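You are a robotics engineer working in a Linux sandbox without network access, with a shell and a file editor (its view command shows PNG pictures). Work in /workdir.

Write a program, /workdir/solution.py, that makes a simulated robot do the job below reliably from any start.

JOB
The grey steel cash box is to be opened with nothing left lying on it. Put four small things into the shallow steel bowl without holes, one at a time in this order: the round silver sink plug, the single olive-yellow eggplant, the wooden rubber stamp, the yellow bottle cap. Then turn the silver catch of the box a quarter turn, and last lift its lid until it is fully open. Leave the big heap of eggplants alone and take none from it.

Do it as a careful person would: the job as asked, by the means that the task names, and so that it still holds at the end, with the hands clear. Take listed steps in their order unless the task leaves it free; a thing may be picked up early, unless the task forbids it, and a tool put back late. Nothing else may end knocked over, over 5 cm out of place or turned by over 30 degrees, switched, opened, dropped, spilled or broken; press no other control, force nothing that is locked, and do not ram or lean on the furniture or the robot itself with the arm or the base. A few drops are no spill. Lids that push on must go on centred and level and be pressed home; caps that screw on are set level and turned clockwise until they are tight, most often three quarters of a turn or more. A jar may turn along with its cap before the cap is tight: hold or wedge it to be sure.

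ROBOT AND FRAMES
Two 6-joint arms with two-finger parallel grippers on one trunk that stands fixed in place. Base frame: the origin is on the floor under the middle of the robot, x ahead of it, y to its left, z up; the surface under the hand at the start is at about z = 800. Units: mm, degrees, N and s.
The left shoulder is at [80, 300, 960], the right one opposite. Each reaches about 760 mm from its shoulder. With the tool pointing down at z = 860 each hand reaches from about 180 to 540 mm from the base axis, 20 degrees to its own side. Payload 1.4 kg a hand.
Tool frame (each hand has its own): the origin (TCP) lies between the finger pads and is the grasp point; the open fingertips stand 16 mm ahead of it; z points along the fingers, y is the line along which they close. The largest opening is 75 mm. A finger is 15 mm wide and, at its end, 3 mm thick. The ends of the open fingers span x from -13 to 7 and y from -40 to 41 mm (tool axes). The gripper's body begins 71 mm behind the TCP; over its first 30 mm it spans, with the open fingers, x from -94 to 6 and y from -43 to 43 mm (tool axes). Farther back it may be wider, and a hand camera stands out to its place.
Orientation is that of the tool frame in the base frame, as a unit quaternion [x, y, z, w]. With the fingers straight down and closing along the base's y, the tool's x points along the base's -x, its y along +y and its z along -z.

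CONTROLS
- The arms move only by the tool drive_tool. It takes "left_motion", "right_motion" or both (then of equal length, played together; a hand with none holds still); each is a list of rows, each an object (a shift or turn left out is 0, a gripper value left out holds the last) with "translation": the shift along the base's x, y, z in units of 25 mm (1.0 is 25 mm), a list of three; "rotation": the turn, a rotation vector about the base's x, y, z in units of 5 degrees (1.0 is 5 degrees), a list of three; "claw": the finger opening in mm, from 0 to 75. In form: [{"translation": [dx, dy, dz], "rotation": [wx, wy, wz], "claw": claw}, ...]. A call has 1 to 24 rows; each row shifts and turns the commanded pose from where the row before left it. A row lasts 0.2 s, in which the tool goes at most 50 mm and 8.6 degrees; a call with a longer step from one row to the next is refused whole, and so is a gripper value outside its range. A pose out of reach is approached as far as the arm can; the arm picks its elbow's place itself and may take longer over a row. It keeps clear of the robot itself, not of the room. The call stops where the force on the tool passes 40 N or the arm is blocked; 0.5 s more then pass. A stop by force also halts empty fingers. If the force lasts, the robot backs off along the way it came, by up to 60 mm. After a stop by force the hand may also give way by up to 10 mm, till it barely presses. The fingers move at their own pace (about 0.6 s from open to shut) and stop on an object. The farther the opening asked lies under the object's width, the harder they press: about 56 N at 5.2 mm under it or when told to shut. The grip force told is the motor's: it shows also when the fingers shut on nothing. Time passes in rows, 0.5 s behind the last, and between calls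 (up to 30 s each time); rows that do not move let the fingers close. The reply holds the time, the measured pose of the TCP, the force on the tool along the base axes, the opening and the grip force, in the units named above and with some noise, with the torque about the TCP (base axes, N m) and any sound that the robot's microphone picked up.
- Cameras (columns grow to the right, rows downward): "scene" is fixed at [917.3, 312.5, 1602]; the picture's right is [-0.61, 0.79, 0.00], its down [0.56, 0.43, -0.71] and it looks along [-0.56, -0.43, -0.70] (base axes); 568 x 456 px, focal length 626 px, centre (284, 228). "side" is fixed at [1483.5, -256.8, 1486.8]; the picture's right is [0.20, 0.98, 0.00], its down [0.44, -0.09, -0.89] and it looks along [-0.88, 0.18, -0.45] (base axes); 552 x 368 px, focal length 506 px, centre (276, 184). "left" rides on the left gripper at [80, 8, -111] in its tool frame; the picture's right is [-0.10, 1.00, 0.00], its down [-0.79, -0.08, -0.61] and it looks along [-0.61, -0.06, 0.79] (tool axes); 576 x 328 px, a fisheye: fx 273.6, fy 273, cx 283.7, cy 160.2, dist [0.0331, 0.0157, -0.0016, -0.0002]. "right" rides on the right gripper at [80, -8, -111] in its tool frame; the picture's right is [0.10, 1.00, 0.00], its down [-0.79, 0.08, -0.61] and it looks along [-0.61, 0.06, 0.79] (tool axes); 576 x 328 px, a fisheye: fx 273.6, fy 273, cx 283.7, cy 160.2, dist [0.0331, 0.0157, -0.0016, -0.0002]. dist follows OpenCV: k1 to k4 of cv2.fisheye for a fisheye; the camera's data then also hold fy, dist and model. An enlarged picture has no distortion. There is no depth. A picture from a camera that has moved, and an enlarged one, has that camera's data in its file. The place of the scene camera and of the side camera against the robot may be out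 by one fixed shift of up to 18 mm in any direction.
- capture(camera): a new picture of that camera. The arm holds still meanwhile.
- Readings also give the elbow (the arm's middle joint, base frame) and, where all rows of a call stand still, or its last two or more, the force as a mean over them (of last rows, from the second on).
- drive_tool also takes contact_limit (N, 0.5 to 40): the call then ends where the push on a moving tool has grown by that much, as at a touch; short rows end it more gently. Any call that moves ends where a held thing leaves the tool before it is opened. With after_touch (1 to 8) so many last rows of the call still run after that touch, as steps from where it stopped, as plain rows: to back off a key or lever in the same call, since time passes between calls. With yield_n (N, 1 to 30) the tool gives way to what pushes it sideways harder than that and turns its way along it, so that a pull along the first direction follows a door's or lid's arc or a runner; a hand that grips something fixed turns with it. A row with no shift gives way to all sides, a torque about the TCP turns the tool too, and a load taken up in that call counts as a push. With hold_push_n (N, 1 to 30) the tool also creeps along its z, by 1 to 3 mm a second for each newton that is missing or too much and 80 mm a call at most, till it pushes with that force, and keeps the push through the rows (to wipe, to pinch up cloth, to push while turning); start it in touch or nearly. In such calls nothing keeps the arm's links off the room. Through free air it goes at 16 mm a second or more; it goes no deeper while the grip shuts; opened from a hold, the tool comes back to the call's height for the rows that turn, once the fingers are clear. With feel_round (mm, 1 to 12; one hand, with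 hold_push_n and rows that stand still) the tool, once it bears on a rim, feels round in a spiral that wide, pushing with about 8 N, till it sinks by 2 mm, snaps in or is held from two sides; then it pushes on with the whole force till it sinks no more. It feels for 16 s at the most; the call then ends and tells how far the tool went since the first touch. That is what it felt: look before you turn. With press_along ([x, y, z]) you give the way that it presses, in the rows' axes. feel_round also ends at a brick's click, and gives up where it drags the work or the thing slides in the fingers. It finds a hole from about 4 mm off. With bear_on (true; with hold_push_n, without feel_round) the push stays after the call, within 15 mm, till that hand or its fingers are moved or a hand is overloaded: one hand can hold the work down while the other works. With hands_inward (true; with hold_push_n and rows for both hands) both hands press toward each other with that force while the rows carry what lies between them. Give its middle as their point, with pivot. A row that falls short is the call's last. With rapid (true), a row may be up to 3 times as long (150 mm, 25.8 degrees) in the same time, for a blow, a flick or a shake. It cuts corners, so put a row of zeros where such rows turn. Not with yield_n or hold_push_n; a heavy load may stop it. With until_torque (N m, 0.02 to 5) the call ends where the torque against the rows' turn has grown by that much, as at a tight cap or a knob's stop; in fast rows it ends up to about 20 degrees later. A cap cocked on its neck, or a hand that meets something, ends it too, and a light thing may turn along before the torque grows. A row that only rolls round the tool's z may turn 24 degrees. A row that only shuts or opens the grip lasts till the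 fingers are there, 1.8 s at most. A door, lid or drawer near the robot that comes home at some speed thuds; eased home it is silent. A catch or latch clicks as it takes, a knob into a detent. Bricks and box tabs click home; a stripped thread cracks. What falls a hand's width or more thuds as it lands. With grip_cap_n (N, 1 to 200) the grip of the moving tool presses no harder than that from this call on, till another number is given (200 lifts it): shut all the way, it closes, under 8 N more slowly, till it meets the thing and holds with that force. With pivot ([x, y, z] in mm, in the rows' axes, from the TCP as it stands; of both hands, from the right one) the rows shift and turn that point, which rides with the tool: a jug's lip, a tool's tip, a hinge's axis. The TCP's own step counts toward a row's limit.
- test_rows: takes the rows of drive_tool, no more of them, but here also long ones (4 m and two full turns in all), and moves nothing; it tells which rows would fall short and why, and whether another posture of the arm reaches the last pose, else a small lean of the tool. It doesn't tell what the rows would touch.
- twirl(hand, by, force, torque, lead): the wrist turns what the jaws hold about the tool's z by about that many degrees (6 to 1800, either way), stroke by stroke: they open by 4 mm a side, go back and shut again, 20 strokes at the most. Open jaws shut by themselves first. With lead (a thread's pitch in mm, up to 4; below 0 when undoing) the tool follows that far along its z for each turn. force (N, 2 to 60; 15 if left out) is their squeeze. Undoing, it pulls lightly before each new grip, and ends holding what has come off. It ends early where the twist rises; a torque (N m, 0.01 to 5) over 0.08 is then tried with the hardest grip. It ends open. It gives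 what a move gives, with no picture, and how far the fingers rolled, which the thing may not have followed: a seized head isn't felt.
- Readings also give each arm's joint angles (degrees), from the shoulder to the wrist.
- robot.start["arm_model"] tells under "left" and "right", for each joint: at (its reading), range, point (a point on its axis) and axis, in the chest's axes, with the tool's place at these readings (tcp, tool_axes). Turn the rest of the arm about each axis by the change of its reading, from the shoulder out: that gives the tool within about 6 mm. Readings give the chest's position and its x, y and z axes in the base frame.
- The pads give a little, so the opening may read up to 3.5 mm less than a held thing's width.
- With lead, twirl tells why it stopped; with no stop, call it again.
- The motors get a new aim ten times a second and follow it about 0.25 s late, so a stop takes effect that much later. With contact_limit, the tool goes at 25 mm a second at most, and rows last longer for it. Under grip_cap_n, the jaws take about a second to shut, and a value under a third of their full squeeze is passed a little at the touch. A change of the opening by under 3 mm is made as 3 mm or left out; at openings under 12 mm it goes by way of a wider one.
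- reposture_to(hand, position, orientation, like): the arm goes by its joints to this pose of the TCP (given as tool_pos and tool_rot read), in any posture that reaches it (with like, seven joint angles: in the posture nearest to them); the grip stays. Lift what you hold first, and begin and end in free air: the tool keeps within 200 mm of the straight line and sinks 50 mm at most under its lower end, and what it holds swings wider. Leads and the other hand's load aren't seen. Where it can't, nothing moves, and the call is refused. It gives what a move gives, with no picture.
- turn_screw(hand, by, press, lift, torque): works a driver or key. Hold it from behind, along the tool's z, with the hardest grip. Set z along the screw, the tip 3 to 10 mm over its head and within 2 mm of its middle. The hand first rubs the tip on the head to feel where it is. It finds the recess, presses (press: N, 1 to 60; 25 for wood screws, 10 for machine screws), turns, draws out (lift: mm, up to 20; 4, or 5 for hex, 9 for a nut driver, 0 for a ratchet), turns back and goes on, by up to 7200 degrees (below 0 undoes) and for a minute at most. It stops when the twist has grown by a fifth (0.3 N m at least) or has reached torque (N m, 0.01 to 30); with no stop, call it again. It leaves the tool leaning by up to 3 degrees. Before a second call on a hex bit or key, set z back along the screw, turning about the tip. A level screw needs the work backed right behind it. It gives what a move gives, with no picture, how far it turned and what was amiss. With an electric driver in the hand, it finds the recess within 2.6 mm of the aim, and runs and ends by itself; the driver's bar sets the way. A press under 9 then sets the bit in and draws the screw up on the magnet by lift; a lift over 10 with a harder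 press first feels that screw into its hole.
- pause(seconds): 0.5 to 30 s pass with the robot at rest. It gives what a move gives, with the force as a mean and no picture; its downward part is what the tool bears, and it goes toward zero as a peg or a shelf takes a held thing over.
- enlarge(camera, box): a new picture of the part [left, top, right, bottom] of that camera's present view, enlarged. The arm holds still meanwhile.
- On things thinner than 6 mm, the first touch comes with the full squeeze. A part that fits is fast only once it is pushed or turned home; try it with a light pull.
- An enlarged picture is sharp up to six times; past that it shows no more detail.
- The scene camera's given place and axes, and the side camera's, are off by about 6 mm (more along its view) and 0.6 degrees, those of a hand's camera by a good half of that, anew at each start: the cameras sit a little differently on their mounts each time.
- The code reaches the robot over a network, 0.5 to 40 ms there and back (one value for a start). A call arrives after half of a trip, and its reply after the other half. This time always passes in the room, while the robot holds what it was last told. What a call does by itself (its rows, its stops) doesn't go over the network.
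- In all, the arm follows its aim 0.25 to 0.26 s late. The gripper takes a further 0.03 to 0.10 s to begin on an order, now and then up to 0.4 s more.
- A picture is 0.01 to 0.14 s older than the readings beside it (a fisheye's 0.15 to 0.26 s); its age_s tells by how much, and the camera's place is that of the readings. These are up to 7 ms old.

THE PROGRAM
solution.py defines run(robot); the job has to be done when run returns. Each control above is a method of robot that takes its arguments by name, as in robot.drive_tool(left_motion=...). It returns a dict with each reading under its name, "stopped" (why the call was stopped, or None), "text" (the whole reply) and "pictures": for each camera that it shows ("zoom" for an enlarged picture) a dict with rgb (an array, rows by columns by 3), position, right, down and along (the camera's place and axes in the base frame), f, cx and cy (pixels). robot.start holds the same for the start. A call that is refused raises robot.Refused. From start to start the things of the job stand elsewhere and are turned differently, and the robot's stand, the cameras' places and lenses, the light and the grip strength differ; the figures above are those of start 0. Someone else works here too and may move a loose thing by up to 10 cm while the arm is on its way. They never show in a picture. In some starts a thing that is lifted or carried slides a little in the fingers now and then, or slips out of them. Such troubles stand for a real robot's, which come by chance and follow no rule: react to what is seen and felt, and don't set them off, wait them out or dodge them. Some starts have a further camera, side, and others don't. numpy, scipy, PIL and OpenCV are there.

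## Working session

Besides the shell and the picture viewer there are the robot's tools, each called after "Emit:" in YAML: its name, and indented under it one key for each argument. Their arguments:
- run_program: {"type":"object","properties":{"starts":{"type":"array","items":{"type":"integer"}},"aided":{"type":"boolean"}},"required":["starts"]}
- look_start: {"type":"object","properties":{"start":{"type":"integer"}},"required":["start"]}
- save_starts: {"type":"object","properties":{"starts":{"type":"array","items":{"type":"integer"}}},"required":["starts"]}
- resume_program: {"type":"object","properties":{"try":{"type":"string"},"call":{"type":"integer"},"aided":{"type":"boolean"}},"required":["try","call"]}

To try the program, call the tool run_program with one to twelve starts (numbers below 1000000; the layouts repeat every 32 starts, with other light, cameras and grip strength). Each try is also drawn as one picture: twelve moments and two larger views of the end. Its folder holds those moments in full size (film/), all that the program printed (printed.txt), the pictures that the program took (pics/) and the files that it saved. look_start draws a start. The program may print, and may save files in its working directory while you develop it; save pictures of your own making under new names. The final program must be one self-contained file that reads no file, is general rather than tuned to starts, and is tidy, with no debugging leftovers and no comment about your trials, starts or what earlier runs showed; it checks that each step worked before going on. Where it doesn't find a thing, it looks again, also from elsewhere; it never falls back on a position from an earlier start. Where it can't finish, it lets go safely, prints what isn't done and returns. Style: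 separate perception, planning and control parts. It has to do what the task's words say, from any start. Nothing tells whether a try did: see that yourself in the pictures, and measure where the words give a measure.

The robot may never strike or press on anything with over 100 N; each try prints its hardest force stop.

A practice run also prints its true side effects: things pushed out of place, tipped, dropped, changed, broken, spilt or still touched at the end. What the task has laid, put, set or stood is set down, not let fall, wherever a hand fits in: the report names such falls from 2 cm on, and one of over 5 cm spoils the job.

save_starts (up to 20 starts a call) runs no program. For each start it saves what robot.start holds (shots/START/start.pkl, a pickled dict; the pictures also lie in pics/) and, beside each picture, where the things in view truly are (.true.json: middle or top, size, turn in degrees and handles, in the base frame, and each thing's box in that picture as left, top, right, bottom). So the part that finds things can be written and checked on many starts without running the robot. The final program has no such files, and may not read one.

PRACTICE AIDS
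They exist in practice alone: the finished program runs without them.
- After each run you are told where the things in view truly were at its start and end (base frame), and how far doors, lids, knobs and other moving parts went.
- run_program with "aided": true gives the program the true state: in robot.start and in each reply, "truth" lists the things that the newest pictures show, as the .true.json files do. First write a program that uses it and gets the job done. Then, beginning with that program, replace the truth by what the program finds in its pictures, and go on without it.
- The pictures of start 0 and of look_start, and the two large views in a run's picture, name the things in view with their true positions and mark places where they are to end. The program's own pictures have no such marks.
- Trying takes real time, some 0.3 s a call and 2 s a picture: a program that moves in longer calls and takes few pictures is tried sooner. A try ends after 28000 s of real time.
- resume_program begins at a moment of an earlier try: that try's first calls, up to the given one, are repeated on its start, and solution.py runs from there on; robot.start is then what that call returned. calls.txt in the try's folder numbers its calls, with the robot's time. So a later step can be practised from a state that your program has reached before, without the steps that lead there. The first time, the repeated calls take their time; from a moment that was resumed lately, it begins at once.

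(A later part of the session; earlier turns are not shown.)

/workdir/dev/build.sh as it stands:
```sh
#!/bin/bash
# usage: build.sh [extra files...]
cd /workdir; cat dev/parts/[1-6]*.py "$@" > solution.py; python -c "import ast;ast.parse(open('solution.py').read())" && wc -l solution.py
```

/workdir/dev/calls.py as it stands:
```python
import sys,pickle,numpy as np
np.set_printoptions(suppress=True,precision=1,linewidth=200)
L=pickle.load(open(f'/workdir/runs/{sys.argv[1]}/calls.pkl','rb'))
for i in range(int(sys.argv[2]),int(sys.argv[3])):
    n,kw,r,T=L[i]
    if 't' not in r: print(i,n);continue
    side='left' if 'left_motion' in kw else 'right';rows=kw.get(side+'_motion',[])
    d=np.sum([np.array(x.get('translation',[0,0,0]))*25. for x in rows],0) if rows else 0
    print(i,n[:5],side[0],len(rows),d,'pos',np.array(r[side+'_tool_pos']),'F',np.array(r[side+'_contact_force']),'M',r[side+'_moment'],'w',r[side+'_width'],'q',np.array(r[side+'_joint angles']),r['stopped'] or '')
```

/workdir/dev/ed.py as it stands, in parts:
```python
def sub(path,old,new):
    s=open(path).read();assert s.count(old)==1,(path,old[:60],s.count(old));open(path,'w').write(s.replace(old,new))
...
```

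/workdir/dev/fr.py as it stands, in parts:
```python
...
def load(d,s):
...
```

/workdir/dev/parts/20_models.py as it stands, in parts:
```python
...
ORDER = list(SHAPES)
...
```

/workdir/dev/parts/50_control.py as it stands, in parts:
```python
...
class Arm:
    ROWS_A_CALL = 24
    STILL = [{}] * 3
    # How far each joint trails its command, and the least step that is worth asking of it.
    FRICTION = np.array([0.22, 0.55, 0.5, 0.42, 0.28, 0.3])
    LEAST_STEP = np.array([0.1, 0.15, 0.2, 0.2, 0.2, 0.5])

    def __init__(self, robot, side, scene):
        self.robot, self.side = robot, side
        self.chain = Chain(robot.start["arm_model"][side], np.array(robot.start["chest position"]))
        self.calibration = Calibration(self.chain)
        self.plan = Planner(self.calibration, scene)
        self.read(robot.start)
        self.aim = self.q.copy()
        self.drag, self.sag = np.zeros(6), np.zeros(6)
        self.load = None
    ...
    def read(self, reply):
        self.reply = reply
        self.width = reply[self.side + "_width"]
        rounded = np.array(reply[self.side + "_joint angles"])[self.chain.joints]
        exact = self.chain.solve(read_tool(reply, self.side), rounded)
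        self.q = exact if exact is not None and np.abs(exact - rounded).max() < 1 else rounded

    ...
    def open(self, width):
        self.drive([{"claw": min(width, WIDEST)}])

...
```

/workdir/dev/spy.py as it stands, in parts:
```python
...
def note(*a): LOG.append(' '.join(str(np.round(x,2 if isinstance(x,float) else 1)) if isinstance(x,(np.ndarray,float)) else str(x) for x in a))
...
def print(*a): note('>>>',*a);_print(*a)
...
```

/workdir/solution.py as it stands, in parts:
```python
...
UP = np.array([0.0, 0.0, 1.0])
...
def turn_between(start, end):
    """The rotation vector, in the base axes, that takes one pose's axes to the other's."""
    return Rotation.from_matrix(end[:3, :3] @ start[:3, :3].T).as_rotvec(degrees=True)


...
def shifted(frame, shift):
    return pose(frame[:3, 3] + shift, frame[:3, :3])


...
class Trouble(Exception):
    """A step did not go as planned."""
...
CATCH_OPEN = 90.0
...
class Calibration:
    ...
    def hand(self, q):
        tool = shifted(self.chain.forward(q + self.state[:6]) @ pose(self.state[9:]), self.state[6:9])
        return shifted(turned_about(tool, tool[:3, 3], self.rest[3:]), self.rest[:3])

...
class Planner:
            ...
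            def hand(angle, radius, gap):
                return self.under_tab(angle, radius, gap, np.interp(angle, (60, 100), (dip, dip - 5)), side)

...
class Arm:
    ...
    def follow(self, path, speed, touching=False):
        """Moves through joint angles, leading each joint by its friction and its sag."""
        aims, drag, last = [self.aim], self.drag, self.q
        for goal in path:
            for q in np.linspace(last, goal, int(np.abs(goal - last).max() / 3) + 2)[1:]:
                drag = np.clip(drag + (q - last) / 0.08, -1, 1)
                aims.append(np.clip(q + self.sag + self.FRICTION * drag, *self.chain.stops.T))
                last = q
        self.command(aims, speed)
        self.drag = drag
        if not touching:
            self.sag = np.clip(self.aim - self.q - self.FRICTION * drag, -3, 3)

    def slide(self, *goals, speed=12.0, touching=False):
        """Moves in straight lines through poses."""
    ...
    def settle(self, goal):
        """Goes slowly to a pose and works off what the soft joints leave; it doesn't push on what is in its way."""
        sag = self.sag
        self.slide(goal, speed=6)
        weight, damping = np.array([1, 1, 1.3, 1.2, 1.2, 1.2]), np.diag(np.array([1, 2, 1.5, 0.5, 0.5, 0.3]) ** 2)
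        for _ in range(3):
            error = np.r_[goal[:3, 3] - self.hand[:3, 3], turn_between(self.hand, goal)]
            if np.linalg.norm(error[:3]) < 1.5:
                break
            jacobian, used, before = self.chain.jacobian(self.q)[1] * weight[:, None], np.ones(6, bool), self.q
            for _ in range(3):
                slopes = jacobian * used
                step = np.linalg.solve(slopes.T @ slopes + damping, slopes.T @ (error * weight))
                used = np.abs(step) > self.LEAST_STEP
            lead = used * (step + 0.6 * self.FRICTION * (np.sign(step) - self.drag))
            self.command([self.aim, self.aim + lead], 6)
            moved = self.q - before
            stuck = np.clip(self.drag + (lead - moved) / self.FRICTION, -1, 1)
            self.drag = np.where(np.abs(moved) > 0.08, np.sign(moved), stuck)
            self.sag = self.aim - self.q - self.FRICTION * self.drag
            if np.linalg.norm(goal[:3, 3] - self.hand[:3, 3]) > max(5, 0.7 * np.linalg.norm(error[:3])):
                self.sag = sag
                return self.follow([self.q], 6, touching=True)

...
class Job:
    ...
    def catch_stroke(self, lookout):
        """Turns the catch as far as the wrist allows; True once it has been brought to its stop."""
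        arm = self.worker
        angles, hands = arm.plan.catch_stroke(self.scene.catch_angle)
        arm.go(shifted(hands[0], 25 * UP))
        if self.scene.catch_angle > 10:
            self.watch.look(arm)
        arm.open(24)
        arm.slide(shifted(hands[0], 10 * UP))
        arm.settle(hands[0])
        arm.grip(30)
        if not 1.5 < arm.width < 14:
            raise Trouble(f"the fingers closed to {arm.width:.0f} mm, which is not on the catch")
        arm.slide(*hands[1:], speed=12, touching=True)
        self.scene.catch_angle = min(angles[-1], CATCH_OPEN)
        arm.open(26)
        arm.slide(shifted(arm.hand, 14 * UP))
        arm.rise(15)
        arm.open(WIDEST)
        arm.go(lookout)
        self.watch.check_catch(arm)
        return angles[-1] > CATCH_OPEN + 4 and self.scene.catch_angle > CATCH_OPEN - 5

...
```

```bash
cd /workdir; cat > /tmp/sg.py <<'E'
import sys,pickle,numpy as np
np.set_printoptions(suppress=True,precision=1,linewidth=200)
run,force=sys.argv[1],float(sys.argv[2]);k=int(sys.argv[3]) if len(sys.argv)>3 else 0
L=pickle.load(open(f'/workdir/runs/{run}/calls.pkl','rb'))
idx=[i for i,x in enumerate(L) if x[1].get('grip_cap_n')==force][k]
j=idx
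while L[j][0]!='capture': j-=1
print('==',run,force)
for i in range(j-3,idx+1):
    n,kw,r,T=L[i]
    if 't' not in r: print(i,n);continue
    side='right';rows=kw.get(side+'_motion',[])
    d=np.sum([np.array(x.get('translation',[0,0,0]))*25. for x in rows],0) if rows else 0
    print(i,len(rows),d,'pos',np.array(r[side+'_tool_pos']),'F',np.array(r[side+'_contact_force']),'w',r[side+'_width'],'q',np.array(r[side+'_joint angles']))
E
python /tmp/sg.py 028_start3061 18;python /tmp/sg.py 028_start3065 18; python /tmp/sg.py 018_start206 18; python /tmp/sg.py 019_start1023 18; python /tmp/sg.py 018_start201 7;  python /tmp/sg.py 017_start205 20; python /tmp/sg.py 028_start3067 30 1
```

```text
== 028_start3061 18.0
64 24 [254.3 531.4  -1.5] pos [520.6  20.1 980.2] F [3.5 1.5 1.6] w 74.8 q [34.1 41.4  0.  54.  45.7 88.3  2.6]
65 7 [-34.7  80.    3.1] pos [487.   99.4 982.5] F [-6.1 -5.6 -1.5] w 74.8 q [42.3 45.   0.  49.  43.7 88.1  2.9]
66 3 [0. 0. 0.] pos [487.1  99.5 982.6] F [-4.6 -5.2 -1.3] w 74.8 q [42.3 45.   0.  49.  43.7 88.1  2.9]
67 capture
68 1 [0. 0. 0.] pos [486.6 100.3 980.4] F [-4.7 -4.3 -2.7] w 55.6 q [42.4 45.   0.  49.5 43.1 88.2  2.9]
69 9 [ 12.2  -3.4 -44.6] pos [496.1 100.9 942.7] F [0.  0.5 2. ] w 55.6 q [42.  47.2  0.  53.8 37.4 88.7  2.5]
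70 7 [ 5.3  9.8 -2.8] pos [502.6 107.9 937.5] F [-6.5 -5.7 -3. ] w 55.6 q [42.1 49.9  0.  50.4 37.6 88.6  2.9]
71 7 [-4.2 -3.8 -8.6] pos [499.  104.6 929.2] F [-6.  -4.  -1.1] w 55.6 q [42.1 50.1  0.  51.3 38.2 88.6  2.9]
72 4 [-2.3 -2.9 -4. ] pos [498.4 103.6 927.8] F [-0.5 -0.9  1.3] w 55.6 q [42.  50.1  0.  51.3 38.5 88.6  2.8]
73 3 [0. 0. 0.] pos [497.7 102.4 923.4] F [0.7 0.5 1.3] w 29.8 q [41.9 50.4  0.  51.5 38.6 88.3  2.5]
== 028_start3065 18.0
80 24 [249.6 548.5   1.6] pos [514.8  39.3 983.1] F [3.6 2.5 2.4] w 75.0 q [36.  43.1  0.  50.6 46.9 87.5 -0.6]
81 6 [-24.4  54.7   2.1] pos [492.3  93.  983.4] F [-5.3 -6.  -2.4] w 75.0 q [41.6 45.4  0.  47.8 44.8 87.4 -0.6]
82 3 [0. 0. 0.] pos [492.3  93.1 983.4] F [-5.4 -5.2 -1.9] w 75.0 q [41.6 45.4  0.  47.8 44.8 87.4 -0.6]
83 capture
84 1 [0. 0. 0.] pos [493.1  93.4 981.1] F [3.3 3.5 1.3] w 57.0 q [41.6 45.7  0.  47.9 44.4 87.4 -0.7]
85 9 [  5.4   5.7 -46.8] pos [497.6 101.5 938.8] F [-0.9 -1.9 -0.5] w 57.0 q [41.9 49.3  0.  50.4 39.9 87.6 -0.1]
86 7 [ 9.6  4.5 -0. ] pos [506.6 107.3 938.3] F [1.  0.9 1.1] w 57.0 q [41.8 50.6  0.  49.  38.2 87.9  0.1]
87 8 [ -7.1  -3.9 -10.8] pos [501.2 102.6 927.6] F [-6.2 -5.4 -1.1] w 57.0 q [41.7 50.7  0.  50.1 39.1 87.7  0.4]
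88 4 [-1.4 -1.5 -2.1] pos [501.  102.  926.6] F [0.9 1.4 0.5] w 57.0 q [41.7 50.8  0.  50.2 39.1 87.6  0.4]
89 3 [0. 0. 0.] pos [499.  100.9 923.6] F [ 1.7  0.8 -0.4] w 30.0 q [41.7 51.1  0.  49.9 40.  87.7  0.7]
== 018_start206 18.0
117 7 [-28.7  84.    2.3] pos [533.2  90.9 970.7] F [-3.  -3.7  0.3] w 74.6 q [39.2 46.2  0.  53.1 32.  88.2 -2.1]
118 3 [0. 0. 0.] pos [533.2  90.8 968.7] F [-5.  -4.4 -0.7] w 74.6 q [39.2 46.5  0.  53.  32.  88.2 -2.1]
119 3 [0. 0. 0.] pos [533.2  90.8 968.7] F [-3.7 -4.2 -1. ] w 74.6 q [39.2 46.5  0.  53.  32.  88.2 -2.1]
120 capture
121 1 [0. 0. 0.] pos [534.4  91.3 964.2] F [-4.1 -3.7 -1.2] w 55.4 q [39.2 47.   0.  52.8 31.8 88.3 -2.1]
122 9 [ 23.2  -2.1 -38.5] pos [554.9  89.2 930. ] F [-6.9 -4.3 -1.3] w 55.4 q [38.  53.2  0.  48.9 30.8 88.7 -2.4]
123 8 [-1.6 14.  -7.8] pos [556.8 100.2 921.3] F [-1.2 -2.   0.9] w 55.4 q [38.6 55.1  0.  47.8 29.  88.6 -2. ]
124 4 [ 3.1 -3.9  0. ] pos [558.9  98.6 920.8] F [-5.9 -4.2 -0.3] w 55.4 q [38.4 55.3  0.  47.6 29.1 88.7 -1.8]
125 7 [-0.5 -0.4  8.6] pos [559.4  99.4 926.3] F [-3.3 -2.4 -0.1] w 55.4 q [38.4 55.5  0.  46.1 30.1 88.7 -1.9]
126 7 [ -1.9  -1.5 -10.1] pos [556.8  97.2 917.4] F [-1.1 -0.7  0.1] w 55.4 q [38.4 55.3  0.  47.9 29.5 88.6 -1.9]
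127 7 [-1.3 -0.9 -9.2] pos [555.7  96.6 912.1] F [-4.8 -3.4 -0.9] w 55.4 q [38.4 55.3  0.  49.1 28.7 88.7 -1.8]
128 3 [0. 0. 0.] pos [555.9  96.4 912.1] F [-3.1 -2.6  0.2] w 29.8 q [38.4 55.3  0.  49.  28.7 88.7 -1.9]
== 019_start1023 18.0
80 24 [230.5 547.6  -0.9] pos [495.4  35.8 978.4] F [5.6 4.8 3.2] w 75.0 q [37.3 42.9  0.  50.2 51.7 88.9  0.4]
81 4 [-3.9  9.2  0.2] pos [493.5  45.  979.3] F [ 0.1 -0.1  1. ] w 75.0 q [38.2 43.5  0.  49.2 51.5 88.9  0.4]
82 3 [0. 0. 0.] pos [493.5  45.  979.2] F [ 0.6 -1.3  0.5] w 75.0 q [38.2 43.5  0.  49.3 51.5 88.9  0.4]
83 capture
84 1 [0. 0. 0.] pos [493.   45.4 976.8] F [5.7 3.4 3.7] w 57.0 q [38.2 43.5  0.  49.6 51.2 88.9  0.5]
85 9 [  6.7   1.8 -45.6] pos [499.9  49.5 934.6] F [-5.1 -4.8 -1.2] w 57.0 q [38.5 46.9  0.  52.7 46.5 90.  -0.7]
86 8 [9.6 4.4 0.2] pos [509.1  55.2 935. ] F [3.8 4.3 2.4] w 57.0 q [38.2 48.4  0.  50.7 45.4 89.6  0.2]
87 8 [ -8.7  -2.2 -10.6] pos [502.5  52.7 923. ] F [ 0.3 -1.1 -0.3] w 57.0 q [38.4 48.4  0.  52.6 45.3 89.6  0.2]
88 4 [ 0.5  2.2 -1.3] pos [502.1  54.  922.5] F [-5.9 -4.3 -1.3] w 57.0 q [38.5 48.5  0.  52.5 45.3 89.3  0.1]
89 3 [0. 0. 0.] pos [502.1  53.9 922.3] F [-4.9 -3.4  0.1] w 29.9 q [38.5 48.6  0.  52.5 45.3 89.3  0. ]
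== 018_start201 7.0
171 24 [ 96.7 574.4 -39.8] pos [364.   59.3 940.1] F [2.8 2.5 2.3] w 74.9 q [49.8 47.9  0.  45.1 75.  90.7  2.4]
172 6 [-40.5  42.6  -5.2] pos [324.6 100.6 934.3] F [-0.7 -2.5  0.6] w 74.9 q [56.7 50.2  0.  42.3 74.8 91.   2.7]
173 3 [0. 0. 0.] pos [324.6 100.6 934.3] F [-1.4 -2.1 -0.2] w 74.9 q [56.7 50.2  0.  42.3 74.8 91.   2.7]
174 capture
175 1 [0. 0. 0.] pos [323.6 100.9 932.9] F [-4.2 -6.6 -3.4] w 56.9 q [56.8 50.2  0.  42.5 74.7 91.1  2.6]
176 9 [  6.8  -2.7 -45. ] pos [330.1 102.3 892.6] F [0.6 1.4 2. ] w 56.9 q [56.2 52.3  0.  48.  68.4 90.5  1.5]
177 8 [5.4 4.2 4.8] pos [330.6 102.4 891.4] F [0.4 1.4 2.4] w 56.9 q [56.2 51.2  0.  50.4 66.4 90.9  2.2]
178 7 [ 2.2  3.3 -8. ] pos [330.7 102.5 890.9] F [-1.4 -0.9  3.2] w 56.9 q [56.2 51.2  0.  50.4 66.3 90.9  2.2]
179 7 [-6.1 -8.   2.4] pos [330.3 102.2 891.2] F [3.6 7.  4. ] w 56.9 q [56.2 51.   0.  50.7 66.2 90.9  2.6]
180 3 [0. 0. 0.] pos [330.  102.4 890.7] F [-2.9 -3.   0.5] w 31.6 q [56.1 51.   0.  50.8 66.1 90.8  2.8]
== 017_start205 20.0
20 capture
21 12 [ 47.4  46.  -11.3] pos [438.1  19.6 940.1] F [-2.6 -3.4 -0.4] w 75.1 q [40.2 48.5  0.  44.3 70.2 93.7 14.3]
22 3 [0. 0. 0.] pos [438.1  19.7 940.1] F [-2.2 -3.2 -1.1] w 75.1 q [40.2 48.6  0.  44.3 70.2 93.7 14.3]
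23 capture
24 1 [0. 0. 0.] pos [439.4  20.3 939.1] F [-0.4 -0.8  0.9] w 45.1 q [40.3 48.8  0.  44.  70.1 94.1 14.5]
25 9 [  4.2  -2.5 -41.4] pos [442.7  20.3 903.2] F [-0.3  0.5  0.9] w 45.1 q [40.1 49.1  0.  51.6 62.7 94.1 14.1]
26 8 [  3.2   2.4 -11.4] pos [444.9  21.6 890.3] F [-3.5 -2.8  0.4] w 45.1 q [39.9 51.   0.  51.1 62.1 93.5 13.7]
27 4 [1.6 1.3 0.2] pos [446.1  22.2 890. ] F [-4.7 -3.   0. ] w 45.1 q [39.8 51.2  0.  50.7 62.1 93.5 13.7]
28 7 [0.9 0.7 7.6] pos [449.   23.7 891.5] F [-2.9 -2.3 -0.4] w 45.1 q [39.7 51.5  0.  50.1 61.9 93.3 13.7]
29 7 [-5.  -0.9 -0.5] pos [447.2  24.2 890.3] F [ 0.7 -0.8  0. ] w 45.1 q [39.9 51.1  0.  50.9 61.4 93.5 13.5]
30 3 [0. 0. 0.] pos [444.1  22.6 890.3] F [3.6 3.2 1.3] w 19.7 q [40.1 50.8  0.  51.5 61.8 93.8 13.5]
== 028_start3067 30.0
144 capture
145 22 [-10.5   5.8   5.6] pos [387.2 -58.9 911.7] F [4.  3.  0.5] w 74.5 q [30.7 28.9  0.  83.6 63.2 90.9 76.2]
146 3 [0. 0. 0.] pos [387.2 -59.  911.7] F [3.8 2.  0.4] w 74.5 q [30.7 28.9  0.  83.6 63.2 90.9 76.2]
147 capture
148 1 [0. 0. 0.] pos [387.  -58.9 912. ] F [ 2.1  1.5 -1.6] w 23.7 q [30.7 28.7  0.  83.9 63.  90.9 76.6]
149 10 [ 14.2   5.3 -12.7] pos [399.3 -53.3 906.2] F [-4.4 -1.8  0.1] w 23.7 q [30.5 30.8  0.  82.  61.6 90.9 76.7]
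150 14 [ -5.1  -4.3 -18.2] pos [401.3 -52.1 902.4] F [3.7 1.3 7.7] w 23.7 q [30.1 30.9  0.  83.  59.9 89.9 76.6]
151 11 [-5.6 -8.7 -8.7] pos [393.9 -61.8 884.8] F [-1.2 -0.2  1.6] w 23.7 q [30.  32.5  0.  84.2 59.6 90.7 70.1]
152 8 [ 3.5  6.2 13.4] pos [393.4 -60.9 886. ] F [ 0.7  0.5 -0.2] w 23.7 q [30.2 32.4  0.  84.  59.6 90.8 69. ]
153 11 [5.1 5.1 0.8] pos [400.2 -57.3 887.3] F [ 0.7  0.5 -1.6] w 23.7 q [30.2 32.4  0.  83.7 59.2 91.4 75.1]
154 3 [0. 0. 0.] pos [397.7 -58.5 888.1] F [-0.4 -1.   0.2] w 9.7 q [30.3 32.4  0.  83.5 60.1 91.5 75.1]
```

```bash
cd /workdir; cat > /tmp/ca.py <<'E'
import glob,pickle,re,numpy as np,sys
from scipy.spatial.transform import Rotation as R
for d in [x for p in sys.argv[1:] for x in sorted(glob.glob(f'/workdir/runs/{p}*'))]:
    try: L=pickle.load(open(d+'/calls.pkl','rb'));txt=open(d+'/log.txt').read()
    except FileNotFoundError: continue
    seen=re.findall(r'find_catch_angle .*=> \((.*?), (.*?)\)\n\s+<= catch_stroke (\w+)',txt)
    out=[];k=0
    for i,(n,kw,r,T) in enumerate(L):
        if kw.get('grip_cap_n')==30:
            j=i+1;cmd=0
            while j<len(L) and 'right_motion' in L[j][1] and not any('claw' in x for x in L[j][1]['right_motion']):
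                cmd+=sum(x.get('rotation',[0,0,0])[2]*5 for x in L[j][1]['right_motion']);j+=1
            e=L[j-1][2];got=(R.from_quat(e['right_tool_rot'])*R.from_quat(r['right_tool_rot']).inv()).as_rotvec(degrees=True)[2]
            while j<len(L)-1 and L[j][0]!='capture': j+=1
            t=L[j][3].get('cash box catch',{})
            ang=[v for kk,v in t.items() if kk not in('name','centre','size','box','handles')]
            out.append(f"w {r['right_width']:.1f} cmd {cmd:.0f} got {got:.0f} Mz {e['right_moment'][2]:.2f} seen {seen[k] if k<len(seen) else None}");k+=1
    print(d[-14:],' | '.join(out))
E
python /tmp/ca.py 019 028
```

```text
/019_start1016 w 4.0 cmd 82 got 81 Mz -0.08 seen ('87.48', '0.81', 'False') | w 5.4 cmd 9 got 6 Mz -0.51 seen ('90.19', '0.82', 'True')
/019_start1017 w 3.5 cmd 90 got 89 Mz -0.27 seen ('89.54', '0.83', 'False') | w 3.8 cmd 7 got 3 Mz -0.51 seen ('89.96', '0.82', 'True')
/019_start1018 w 4.2 cmd 86 got 85 Mz -0.07 seen ('86.62', '0.87', 'False') | w 4.6 cmd 9 got 6 Mz -0.52 seen ('90.06', '0.87', 'True')
/019_start1019 w 3.8 cmd 92 got 90 Mz -0.23 seen ('89.93', '0.85', 'False') | w 3.8 cmd 6 got 2 Mz -0.62 seen ('89.86', '0.83', 'True')
/019_start1020 w 3.8 cmd 91 got 90 Mz -0.12 seen ('89.79', '0.82', 'False') | w 3.8 cmd 7 got 3 Mz -0.53 seen ('90.25', '0.62', 'True')
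/019_start1021 w 3.8 cmd 85 got 85 Mz -0.04 seen ('85.90', '0.84', 'False') | w 3.8 cmd 10 got 6 Mz -0.50 seen ('89.81', '0.75', 'True')
/019_start1022 w 4.8 cmd 84 got 82 Mz -0.03 seen ('88.71', '0.82', 'False') | w 5.1 cmd 9 got 5 Mz -0.51 seen ('90.14', '0.84', 'True')
/019_start1023 w 3.8 cmd 87 got 86 Mz -0.08 seen ('86.77', '0.83', 'False') | w 3.8 cmd 9 got 6 Mz -0.56 seen ('89.97', '0.85', 'True')
/019_start1024 w 4.2 cmd 96 got 92 Mz -0.76 seen ('90.20', '0.85', 'True')
/019_start1025 w 4.2 cmd 79 got 78 Mz -0.08 seen ('81.24', '0.84', 'False') | w 5.2 cmd 16 got 12 Mz -0.52 seen ('89.85', '0.85', 'True')
/019_start1026 w 4.4 cmd 83 got 82 Mz -0.06 seen ('87.50', '0.84', 'False') | w 4.4 cmd 8 got 5 Mz -0.51 seen ('89.96', '0.84', 'True')
/019_start1027 w 4.3 cmd 81 got 80 Mz -0.01 seen ('82.44', '0.83', 'False') | w 4.7 cmd 13 got 10 Mz -0.51 seen ('90.00', '0.84', 'True')
/028_start3060 w 3.7 cmd 86 got 86 Mz -0.09 seen ('85.73', '0.85', 'False') | w 3.7 cmd 11 got 7 Mz -0.55 seen ('90.23', '0.58', 'True')
/028_start3061 w 4.0 cmd 90 got 88 Mz -0.37 seen ('89.80', '0.83', 'False') | w 4.0 cmd 7 got 3 Mz -0.53 seen ('90.01', '0.82', 'True')
/028_start3062 w 5.1 cmd 82 got 82 Mz -0.01 seen ('88.16', '0.81', 'False') | w 5.1 cmd 8 got 5 Mz -0.52 seen ('90.27', '0.81', 'True')
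/028_start3063 w 3.6 cmd 47 got 12 Mz 0.02 seen ('90.11', '0.83', 'False') | w 4.8 cmd 85 got 84 Mz -0.35 seen ('90.15', '0.82', 'True') | w 5.5 cmd 6 got 3 Mz -0.53 seen None
/028_start3064 w 4.4 cmd 83 got 82 Mz -0.10 seen ('88.16', '0.83', 'False') | w 5.6 cmd 9 got 5 Mz -0.52 seen ('90.42', '0.82', 'True')
/028_start3065 w 4.0 cmd 91 got 89 Mz -0.33 seen ('89.91', '0.83', 'False') | w 4.0 cmd 6 got 3 Mz -0.52 seen ('90.04', '0.83', 'True')
/028_start3066 w 4.4 cmd 86 got 84 Mz -0.03 seen ('86.90', '0.85', 'False') | w 4.8 cmd 10 got 6 Mz -0.54 seen ('90.08', '0.84', 'True')
/028_start3067 w 9.7 cmd 91 got 80 Mz -0.10 seen ('80.43', '0.81', 'False') | w 9.7 cmd 15 got 14 Mz -0.07 seen ('86.13', '0.74', 'True')
/028_start3068 w 4.1 cmd 90 got 89 Mz -0.31 seen ('89.80', '0.83', 'False') | w 3.8 cmd 6 got 3 Mz -0.53 seen ('89.77', '0.59', 'True')
/028_start3069 w 3.9 cmd 84 got 84 Mz -0.07 seen ('85.48', '0.81', 'False') | w 3.9 cmd 12 got 8 Mz -0.58 seen ('90.16', '0.61', 'True')
/028_start3070 w 4.5 cmd 82 got 81 Mz -0.11 seen ('87.49', '0.82', 'False') | w 6.0 cmd 8 got 5 Mz -0.44 seen ('90.18', '0.80', 'True')
/028_start3071 w 3.8 cmd 85 got 85 Mz -0.05 seen ('85.64', '0.85', 'False') | w 3.8 cmd 11 got 8 Mz -0.53 seen ('89.85', '0.61', 'True')
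```

```bash
cd /workdir; python dev/calls.py 028_start3067 126 164 | cut -c1-200; python - <<'E'
import pickle
L=pickle.load(open('/workdir/runs/028_start3067/calls.pkl','rb'))
for i in (135,136,137,145,149,150,155):
    print(i,[l for l in L[i][2].get('text','').split('\n') if not l.startswith(('left_','right_','chest','t:'))], sum(x.get('rotation',[0,0,0])[2]*5 for x in L[i][1].get('right_motion',[])))
E
```

```text
126 drive r 3 [0. 0. 0.] pos [401.8 -51.9 918.2] F [-3.3 -3.9 -0.3] M [-0.03, 0.06, -0.05] w 75.0 q [ 38.5  39.2   0.   65.3  69.9  90.7 -21.7] 
127 capture
128 drive r 4 [ -3.8 -12.3   0.6] pos [397.8 -59.1 912.6] F [2.3 2.8 1. ] M [0.03, 0.04, 0.0] w 75.0 q [ 38.1  39.1   0.   66.9  70.   90.7 -22. ] 
129 drive r 1 [0. 0. 0.] pos [398.1 -60.2 911.5] F [1.4 1.4 0. ] M [0.03, 0.02, -0.01] w 23.9 q [ 37.9  39.1   0.   67.3  69.8  90.7 -22.1] 
130 drive r 7 [  0.6   4.1 -12.6] pos [398.5 -58.3 898.5] F [4.  2.7 0.4] M [0.0, 0.02, 0.04] w 23.9 q [ 38.3  39.2   0.   70.   66.4  91.3 -21.4] 
131 drive r 8 [  1.8  -2.3 -13.1] pos [400.5 -59.2 888.8] F [2.8 2.2 0.2] M [-0.03, 0.03, -0.01] w 23.9 q [ 38.   39.3   0.   72.1  63.8  91.2 -21.8] 
132 drive r 4 [0. 0. 0.] pos [400.5 -59.3 888.7] F [2.  2.5 1.5] M [-0.04, 0.01, -0.03] w 23.9 q [ 38.   39.2   0.   72.1  63.8  91.2 -21.8] 
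133 drive r 4 [0. 0. 0.] pos [400.5 -59.3 888.7] F [3.  3.2 0.9] M [-0.02, 0.03, -0.04] w 23.9 q [ 38.   39.2   0.   72.1  63.8  91.2 -21.8] 
134 drive r 4 [0. 0. 0.] pos [400.5 -59.4 888.7] F [3.1 2.7 1.1] M [-0.01, 0.01, -0.01] w 23.9 q [ 38.   39.2   0.   72.1  63.8  91.2 -21.8] 
135 drive r 3 [0. 0. 0.] pos [401.4 -59.9 889.1] F [-0.6 -0.3  0. ] M [-0.02, -0.02, 0.04] w 9.7 q [ 37.9  39.2   0.   72.   63.9  91.1 -22.4] 
136 drive r 24 [-4.7  4.8  8.2] pos [398.7 -58.  894.1] F [4.6 4.4 0.4] M [0.02, -0.02, -0.02] w 3.9 q [ 41.6  32.4   0.   82.5  60.5  90.8 -71.5] 
137 drive r 20 [ 0.6 -3.5  2.1] pos [398.9 -58.8 895.7] F [ 3.2  2.2 -0.1] M [-0.04, -0.02, -0.1] w 3.9 q [ 41.8  27.4   0.   90.2  57.6  90.9 -99. ] 
138 drive r 1 [0. 0. 0.] pos [398.9 -58.8 895.7] F [ 3.7  2.4 -0.2] M [-0.03, 0.01, -0.08] w 25.8 q [ 41.8  27.4   0.   90.2  57.6  91.  -99. ] 
139 drive r 11 [ 3.8  0.6 19.3] pos [400.5 -58.2 919.5] F [-3.6 -2.5 -1.1] M [0.05, -0.03, 0.05] w 25.8 q [ 41.7  27.5   0.   84.5  62.2  90.6 -89.4] 
140 drive r 9 [-3.2 -3.6 14.6] pos [398.1 -61.4 932.5] F [-0.6 -1.1 -1.1] M [0.03, -0.04, 0.01] w 25.8 q [ 41.5  27.5   0.   81.3  65.5  90.4 -83. ] 
141 drive r 1 [0. 0. 0.] pos [398.  -61.4 932.5] F [-2.7 -1.7 -1.9] M [0.02, -0.02, 0.07] w 74.5 q [ 41.5  27.5   0.   81.3  65.5  90.4 -82.9] 
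142 drive r 17 [ -0.3  -2.6 -22.5] pos [397.3 -63.4 912.7] F [-3.8 -3.  -0.7] M [0.03, 0.0, 0.03] w 74.5 q [ 37.4  38.4   0.   68.1  69.2  91.5 -16.4] 
143 drive r 3 [0. 0. 0.] pos [397.4 -63.4 912.7] F [-3.9 -2.4  0.3] M [0.02, 0.01, 0.05] w 74.5 q [ 37.4  38.4   0.   68.1  69.2  91.5 -16.4] 
144 capture
145 drive r 22 [-10.5   5.8   5.6] pos [387.2 -58.9 911.7] F [4.  3.  0.5] M [-0.05, -0.01, 0.03] w 74.5 q [30.7 28.9  0.  83.6 63.2 90.9 76.2] 
146 drive r 3 [0. 0. 0.] pos [387.2 -59.  911.7] F [3.8 2.  0.4] M [-0.02, 0.02, 0.05] w 74.5 q [30.7 28.9  0.  83.6 63.2 90.9 76.2] 
147 capture
148 drive r 1 [0. 0. 0.] pos [387.  -58.9 912. ] F [ 2.1  1.5 -1.6] M [-0.05, 0.0, -0.02] w 23.7 q [30.7 28.7  0.  83.9 63.  90.9 76.6] 
149 drive r 10 [ 14.2   5.3 -12.7] pos [399.3 -53.3 906.2] F [-4.4 -1.8  0.1] M [-0.01, 0.01, -0.02] w 23.7 q [30.5 30.8  0.  82.  61.6 90.9 76.7] 
150 drive r 14 [ -5.1  -4.3 -18.2] pos [401.3 -52.1 902.4] F [3.7 1.3 7.7] M [-0.16, 0.25, 0.02] w 23.7 q [30.1 30.9  0.  83.  59.9 89.9 76.6] 
151 drive r 11 [-5.6 -8.7 -8.7] pos [393.9 -61.8 884.8] F [-1.2 -0.2  1.6] M [-0.01, -0.08, -0.04] w 23.7 q [30.  32.5  0.  84.2 59.6 90.7 70.1] 
152 drive r 8 [ 3.5  6.2 13.4] pos [393.4 -60.9 886. ] F [ 0.7  0.5 -0.2] M [0.05, 0.0, -0.07] w 23.7 q [30.2 32.4  0.  84.  59.6 90.8 69. ] 
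153 drive r 11 [5.1 5.1 0.8] pos [400.2 -57.3 887.3] F [ 0.7  0.5 -1.6] M [0.02, 0.0, 0.03] w 23.7 q [30.2 32.4  0.  83.7 59.2 91.4 75.1] 
154 drive r 3 [0. 0. 0.] pos [397.7 -58.5 888.1] F [-0.4 -1.   0.2] M [0.07, 0.03, 0.04] w 9.7 q [30.3 32.4  0.  83.5 60.1 91.5 75.1] 
155 drive r 15 [-4.2 -0.9 -2. ] pos [396.1 -59.3 887.4] F [-4.7 -2.7  0.7] M [0.08, -0.08, -0.07] w 9.7 q [30.7 34.3  0.  80.6 61.2 91.  61.6] 
156 drive r 1 [0. 0. 0.] pos [396.1 -58.4 889.4] F [-4.2 -2.6 -1. ] M [-0.02, 0.02, -0.06] w 25.5 q [30.7 34.3  0.  80.1 61.6 91.  61.4] 
157 drive r 9 [ 2.6  2.5 19.7] pos [398.1 -55.9 902.9] F [-0.3 -0.8 -2. ] M [0.03, -0.04, 0.05] w 25.5 q [30.6 34.2  0.  77.4 65.1 90.8 67.1] 
158 drive r 9 [ 1.9  3.7 15.3] pos [400.3 -51.9 915.2] F [-0.8 -0.3 -1.5] M [0.02, -0.05, 0.02] w 25.5 q [30.7 33.8  0.  75.1 67.8 90.8 73.3] 
159 drive r 1 [0. 0. 0.] pos [400.5 -51.7 915.4] F [ 2.1  0.9 -2. ] M [0.0, 0.03, 0.04] w 75.0 q [30.7 33.8  0.  75.1 67.8 90.8 73.3] 
160 drive r 23 [ 4.8 -2.6 -7. ] pos [407.1 -54.3 919.6] F [-4.8 -3.6 -0.9] M [0.0, -0.04, -0.05] w 75.0 q [ 37.2  41.    0.   62.   71.8  90.6 -16.2] 
161 drive r 3 [0. 0. 0.] pos [407.1 -54.2 919.6] F [-4.8 -3.7 -1.7] M [0.01, -0.03, -0.04] w 75.0 q [ 37.2  41.    0.   62.   71.8  90.6 -16.2] 
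162 capture
163 drive l 9 [ 0.  0. 45.] pos [350.5 107.  893.8] F [-1.2  0.7 -1. ] M [-0.05, -0.03, -0.01] w 19.6 q [ 33.6  11.    0.  112.4  36.5  89.3  -2.8] 
135 ["right joints allow a turn about the tool's z of: [140.0, -90.0]"] 0
136 ["right joints allow a turn about the tool's z of: [200.0, 0.0]"] 53.89340813590477
137 ["right joints allow a turn about the tool's z of: [220.0, -10.0]"] 37.53981393143351
145 ["right joints allow a turn about the tool's z of: [40.0, -160.0]"] -98.76237855852591
149 ["right joints allow a turn about the tool's z of: [40.0, -170.0]"] 0.12916279966318467
150 ["right joints allow a turn about the tool's z of: [40.0, -150.0]"] -0.18636257123635525
155 ["right joints allow a turn about the tool's z of: [50.0, -130.0]"] 14.893878679286015
```

View /workdir/runs/028_start3067/film.png

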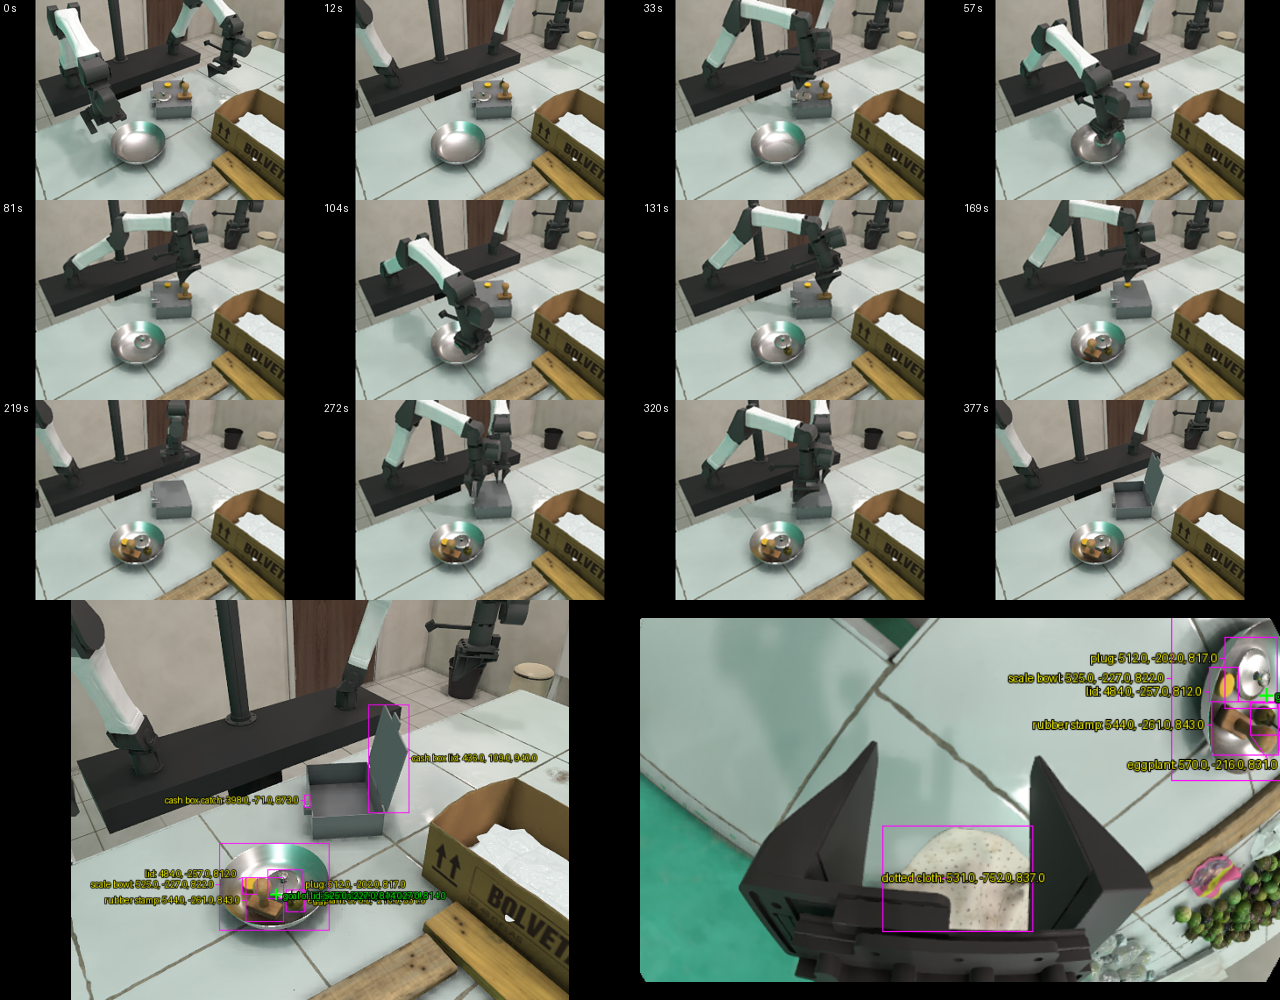

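```bash
cd /workdir; cp -r dev/parts dev/parts_v2a; cat dev/ed.py; cat > /tmp/e1.py <<'E'
exec(open('/workdir/dev/ed.py').read())
sub(C,'''            self.sag = np.clip(self.aim - self.q - self.FRICTION * drag, -3, 3)
''','''            self.sag = np.clip(self.aim - self.q - self.FRICTION * drag, -3, 3)
            self.aim = self.q + self.sag + self.FRICTION * drag     # The robot may have cut the command short.
''')
sub(C,'''        for _ in range(3):
            error = np.r_[goal[:3, 3] - self.hand[:3, 3], turn_between(self.hand, goal)]
            if np.linalg.norm(error[:3]) < 1.5:
''','''        for tolerance in (1.5, 1.5, 1.5, 4.0, 4.0):
            error = np.r_[goal[:3, 3] - self.hand[:3, 3], turn_between(self.hand, goal)]
            if np.linalg.norm(error[:3]) < tolerance:
''')
sub(C,'''            if np.linalg.norm(goal[:3, 3] - self.hand[:3, 3]) > max(5, 0.7 * np.linalg.norm(error[:3])):
''','''            left = goal[:3, 3] - self.hand[:3, 3]
            if left @ error[:3] > 0 and np.linalg.norm(left) > max(5, 0.7 * np.linalg.norm(error[:3])):
''')
sub(J,'''        arm.slide(shifted(hands[0], 10 * UP))
        arm.settle(hands[0])
''','''        arm.settle(shifted(hands[0], 15 * UP))
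        arm.settle(hands[0])
        if arm.hand[2, 3] > hands[0][2, 3] + 6:
            raise Trouble("the fingers do not get down beside the catch's wing")
''')
sub(J,"self.scene.catch_angle > CATCH_OPEN - 5","self.scene.catch_angle > CATCH_OPEN - 3")
E
python /tmp/e1.py; dev/build.sh dev/spy.py; grep -n "def follow" -A18 solution.py
```

```text
def sub(path,old,new):
    s=open(path).read();assert s.count(old)==1,(path,old[:60],s.count(old));open(path,'w').write(s.replace(old,new))
def between(path,a,b,new):
    s=open(path).read();i=s.index(a);j=s.index(b,i);open(path,'w').write(s[:i]+new+s[j:])
G,M,V,F,P,C,J=['/workdir/dev/parts/'+n for n in '10_geometry.py 20_models.py 30_vision.py 35_finding.py 40_planning.py 50_control.py 60_job.py'.split()]
1865 solution.py
1276:    def follow(self, path, speed, touching=False):
1277-        """Moves through joint angles, leading each joint by its friction and its sag."""
1278-        aims, drag, last = [self.aim], self.drag, self.q
1279-        for goal in path:
1280-            for q in np.linspace(last, goal, int(np.abs(goal - last).max() / 3) + 2)[1:]:
1281-                drag = np.clip(drag + (q - last) / 0.08, -1, 1)
1282-                aims.append(np.clip(q + self.sag + self.FRICTION * drag, *self.chain.stops.T))
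1283-                last = q
1284-        self.command(aims, speed)
1285-        self.drag = drag
1286-        if not touching:
1287-            self.sag = np.clip(self.aim - self.q - self.FRICTION * drag, -3, 3)
1288-            self.aim = self.q + self.sag + self.FRICTION * drag     # The robot may have cut the command short.
1289-
1290-    def slide(self, *goals, speed=12.0, touching=False):
1291-        """Moves in straight lines through poses."""
1292-        path = [self.q]
1293-        for start, goal in zip((self.hand, *goals), goals):
1294-            length, angle = np.linalg.norm(goal[:3, 3] - start[:3, 3]), np.linalg.norm(turn_between(start, goal))
```

```bash
cd /workdir; cat > /tmp/e2.py <<'E'
exec(open('/workdir/dev/ed.py').read())
sub(C,'''            self.sag = np.clip(self.aim - self.q - self.FRICTION * drag, -3, 3)
            self.aim = self.q + self.sag + self.FRICTION * drag     # The robot may have cut the command short.
''','''            self.learn_sag()

    def learn_sag(self):
        """What stays far off through two moves is no sag: there the robot has cut the command short."""
        sag = self.aim - self.q - self.FRICTION * self.drag
        cut = (np.abs(sag) > self.MOST_SAG) & (np.abs(self.sag) >= self.MOST_SAG)
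        self.aim, self.sag = self.aim - cut * sag, ~cut * np.clip(sag, -self.MOST_SAG, self.MOST_SAG)
''')
sub(C,'''    LEAST_STEP = np.array([0.1, 0.15, 0.2, 0.2, 0.2, 0.5])
''','''    LEAST_STEP = np.array([0.1, 0.15, 0.2, 0.2, 0.2, 0.5])
    MOST_SAG = 3.0
''')
E
python /tmp/e2.py
cat > dev/f_late.py <<'E'

def faults(job,spy):
    """one or two things are let slip once, late in the carry (near or over the bowl)"""
    rng=np.random.default_rng(int(abs(spy.start['right_tool_pos'][0]*1000+spy.start['left_tool_pos'][1]*77)))
    todo=set(rng.choice(ORDER,2,replace=False))
    def hook(n,kw):
        a=job.worker
        if n=='drive_tool' and a.load and a.load.name in todo and len(kw.get('right_motion',[]))>7:
            rows=[dict(r) for r in kw['right_motion']]
            pos=a.hand[:3,3]+np.cumsum([np.array(r.get('translation',[0,0,0]))*25. for r in rows],0)
            near=[i for i in range(min(len(rows)-2,19)) if np.linalg.norm(pos[i,:2]-job.scene.bowl[:2])<85]
            if not near: return
            todo.discard(a.load.name);k=int(rng.choice(near))
            note('!!! drop',a.load.name,'row',k,'of',len(rows),pos[k],job.scene.bowl)
            rows=rows[:k+2];rows[k]['claw']=a.load.width+14
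            spy.after=lambda r: dict(r,stopped='injected slip')
            return dict(kw,right_motion=rows+[{},{'claw':0.0},{},{}])
    spy.hook=hook
E
dev/build.sh dev/spy.py dev/f_late.py
```

```text
1889 solution.py
```

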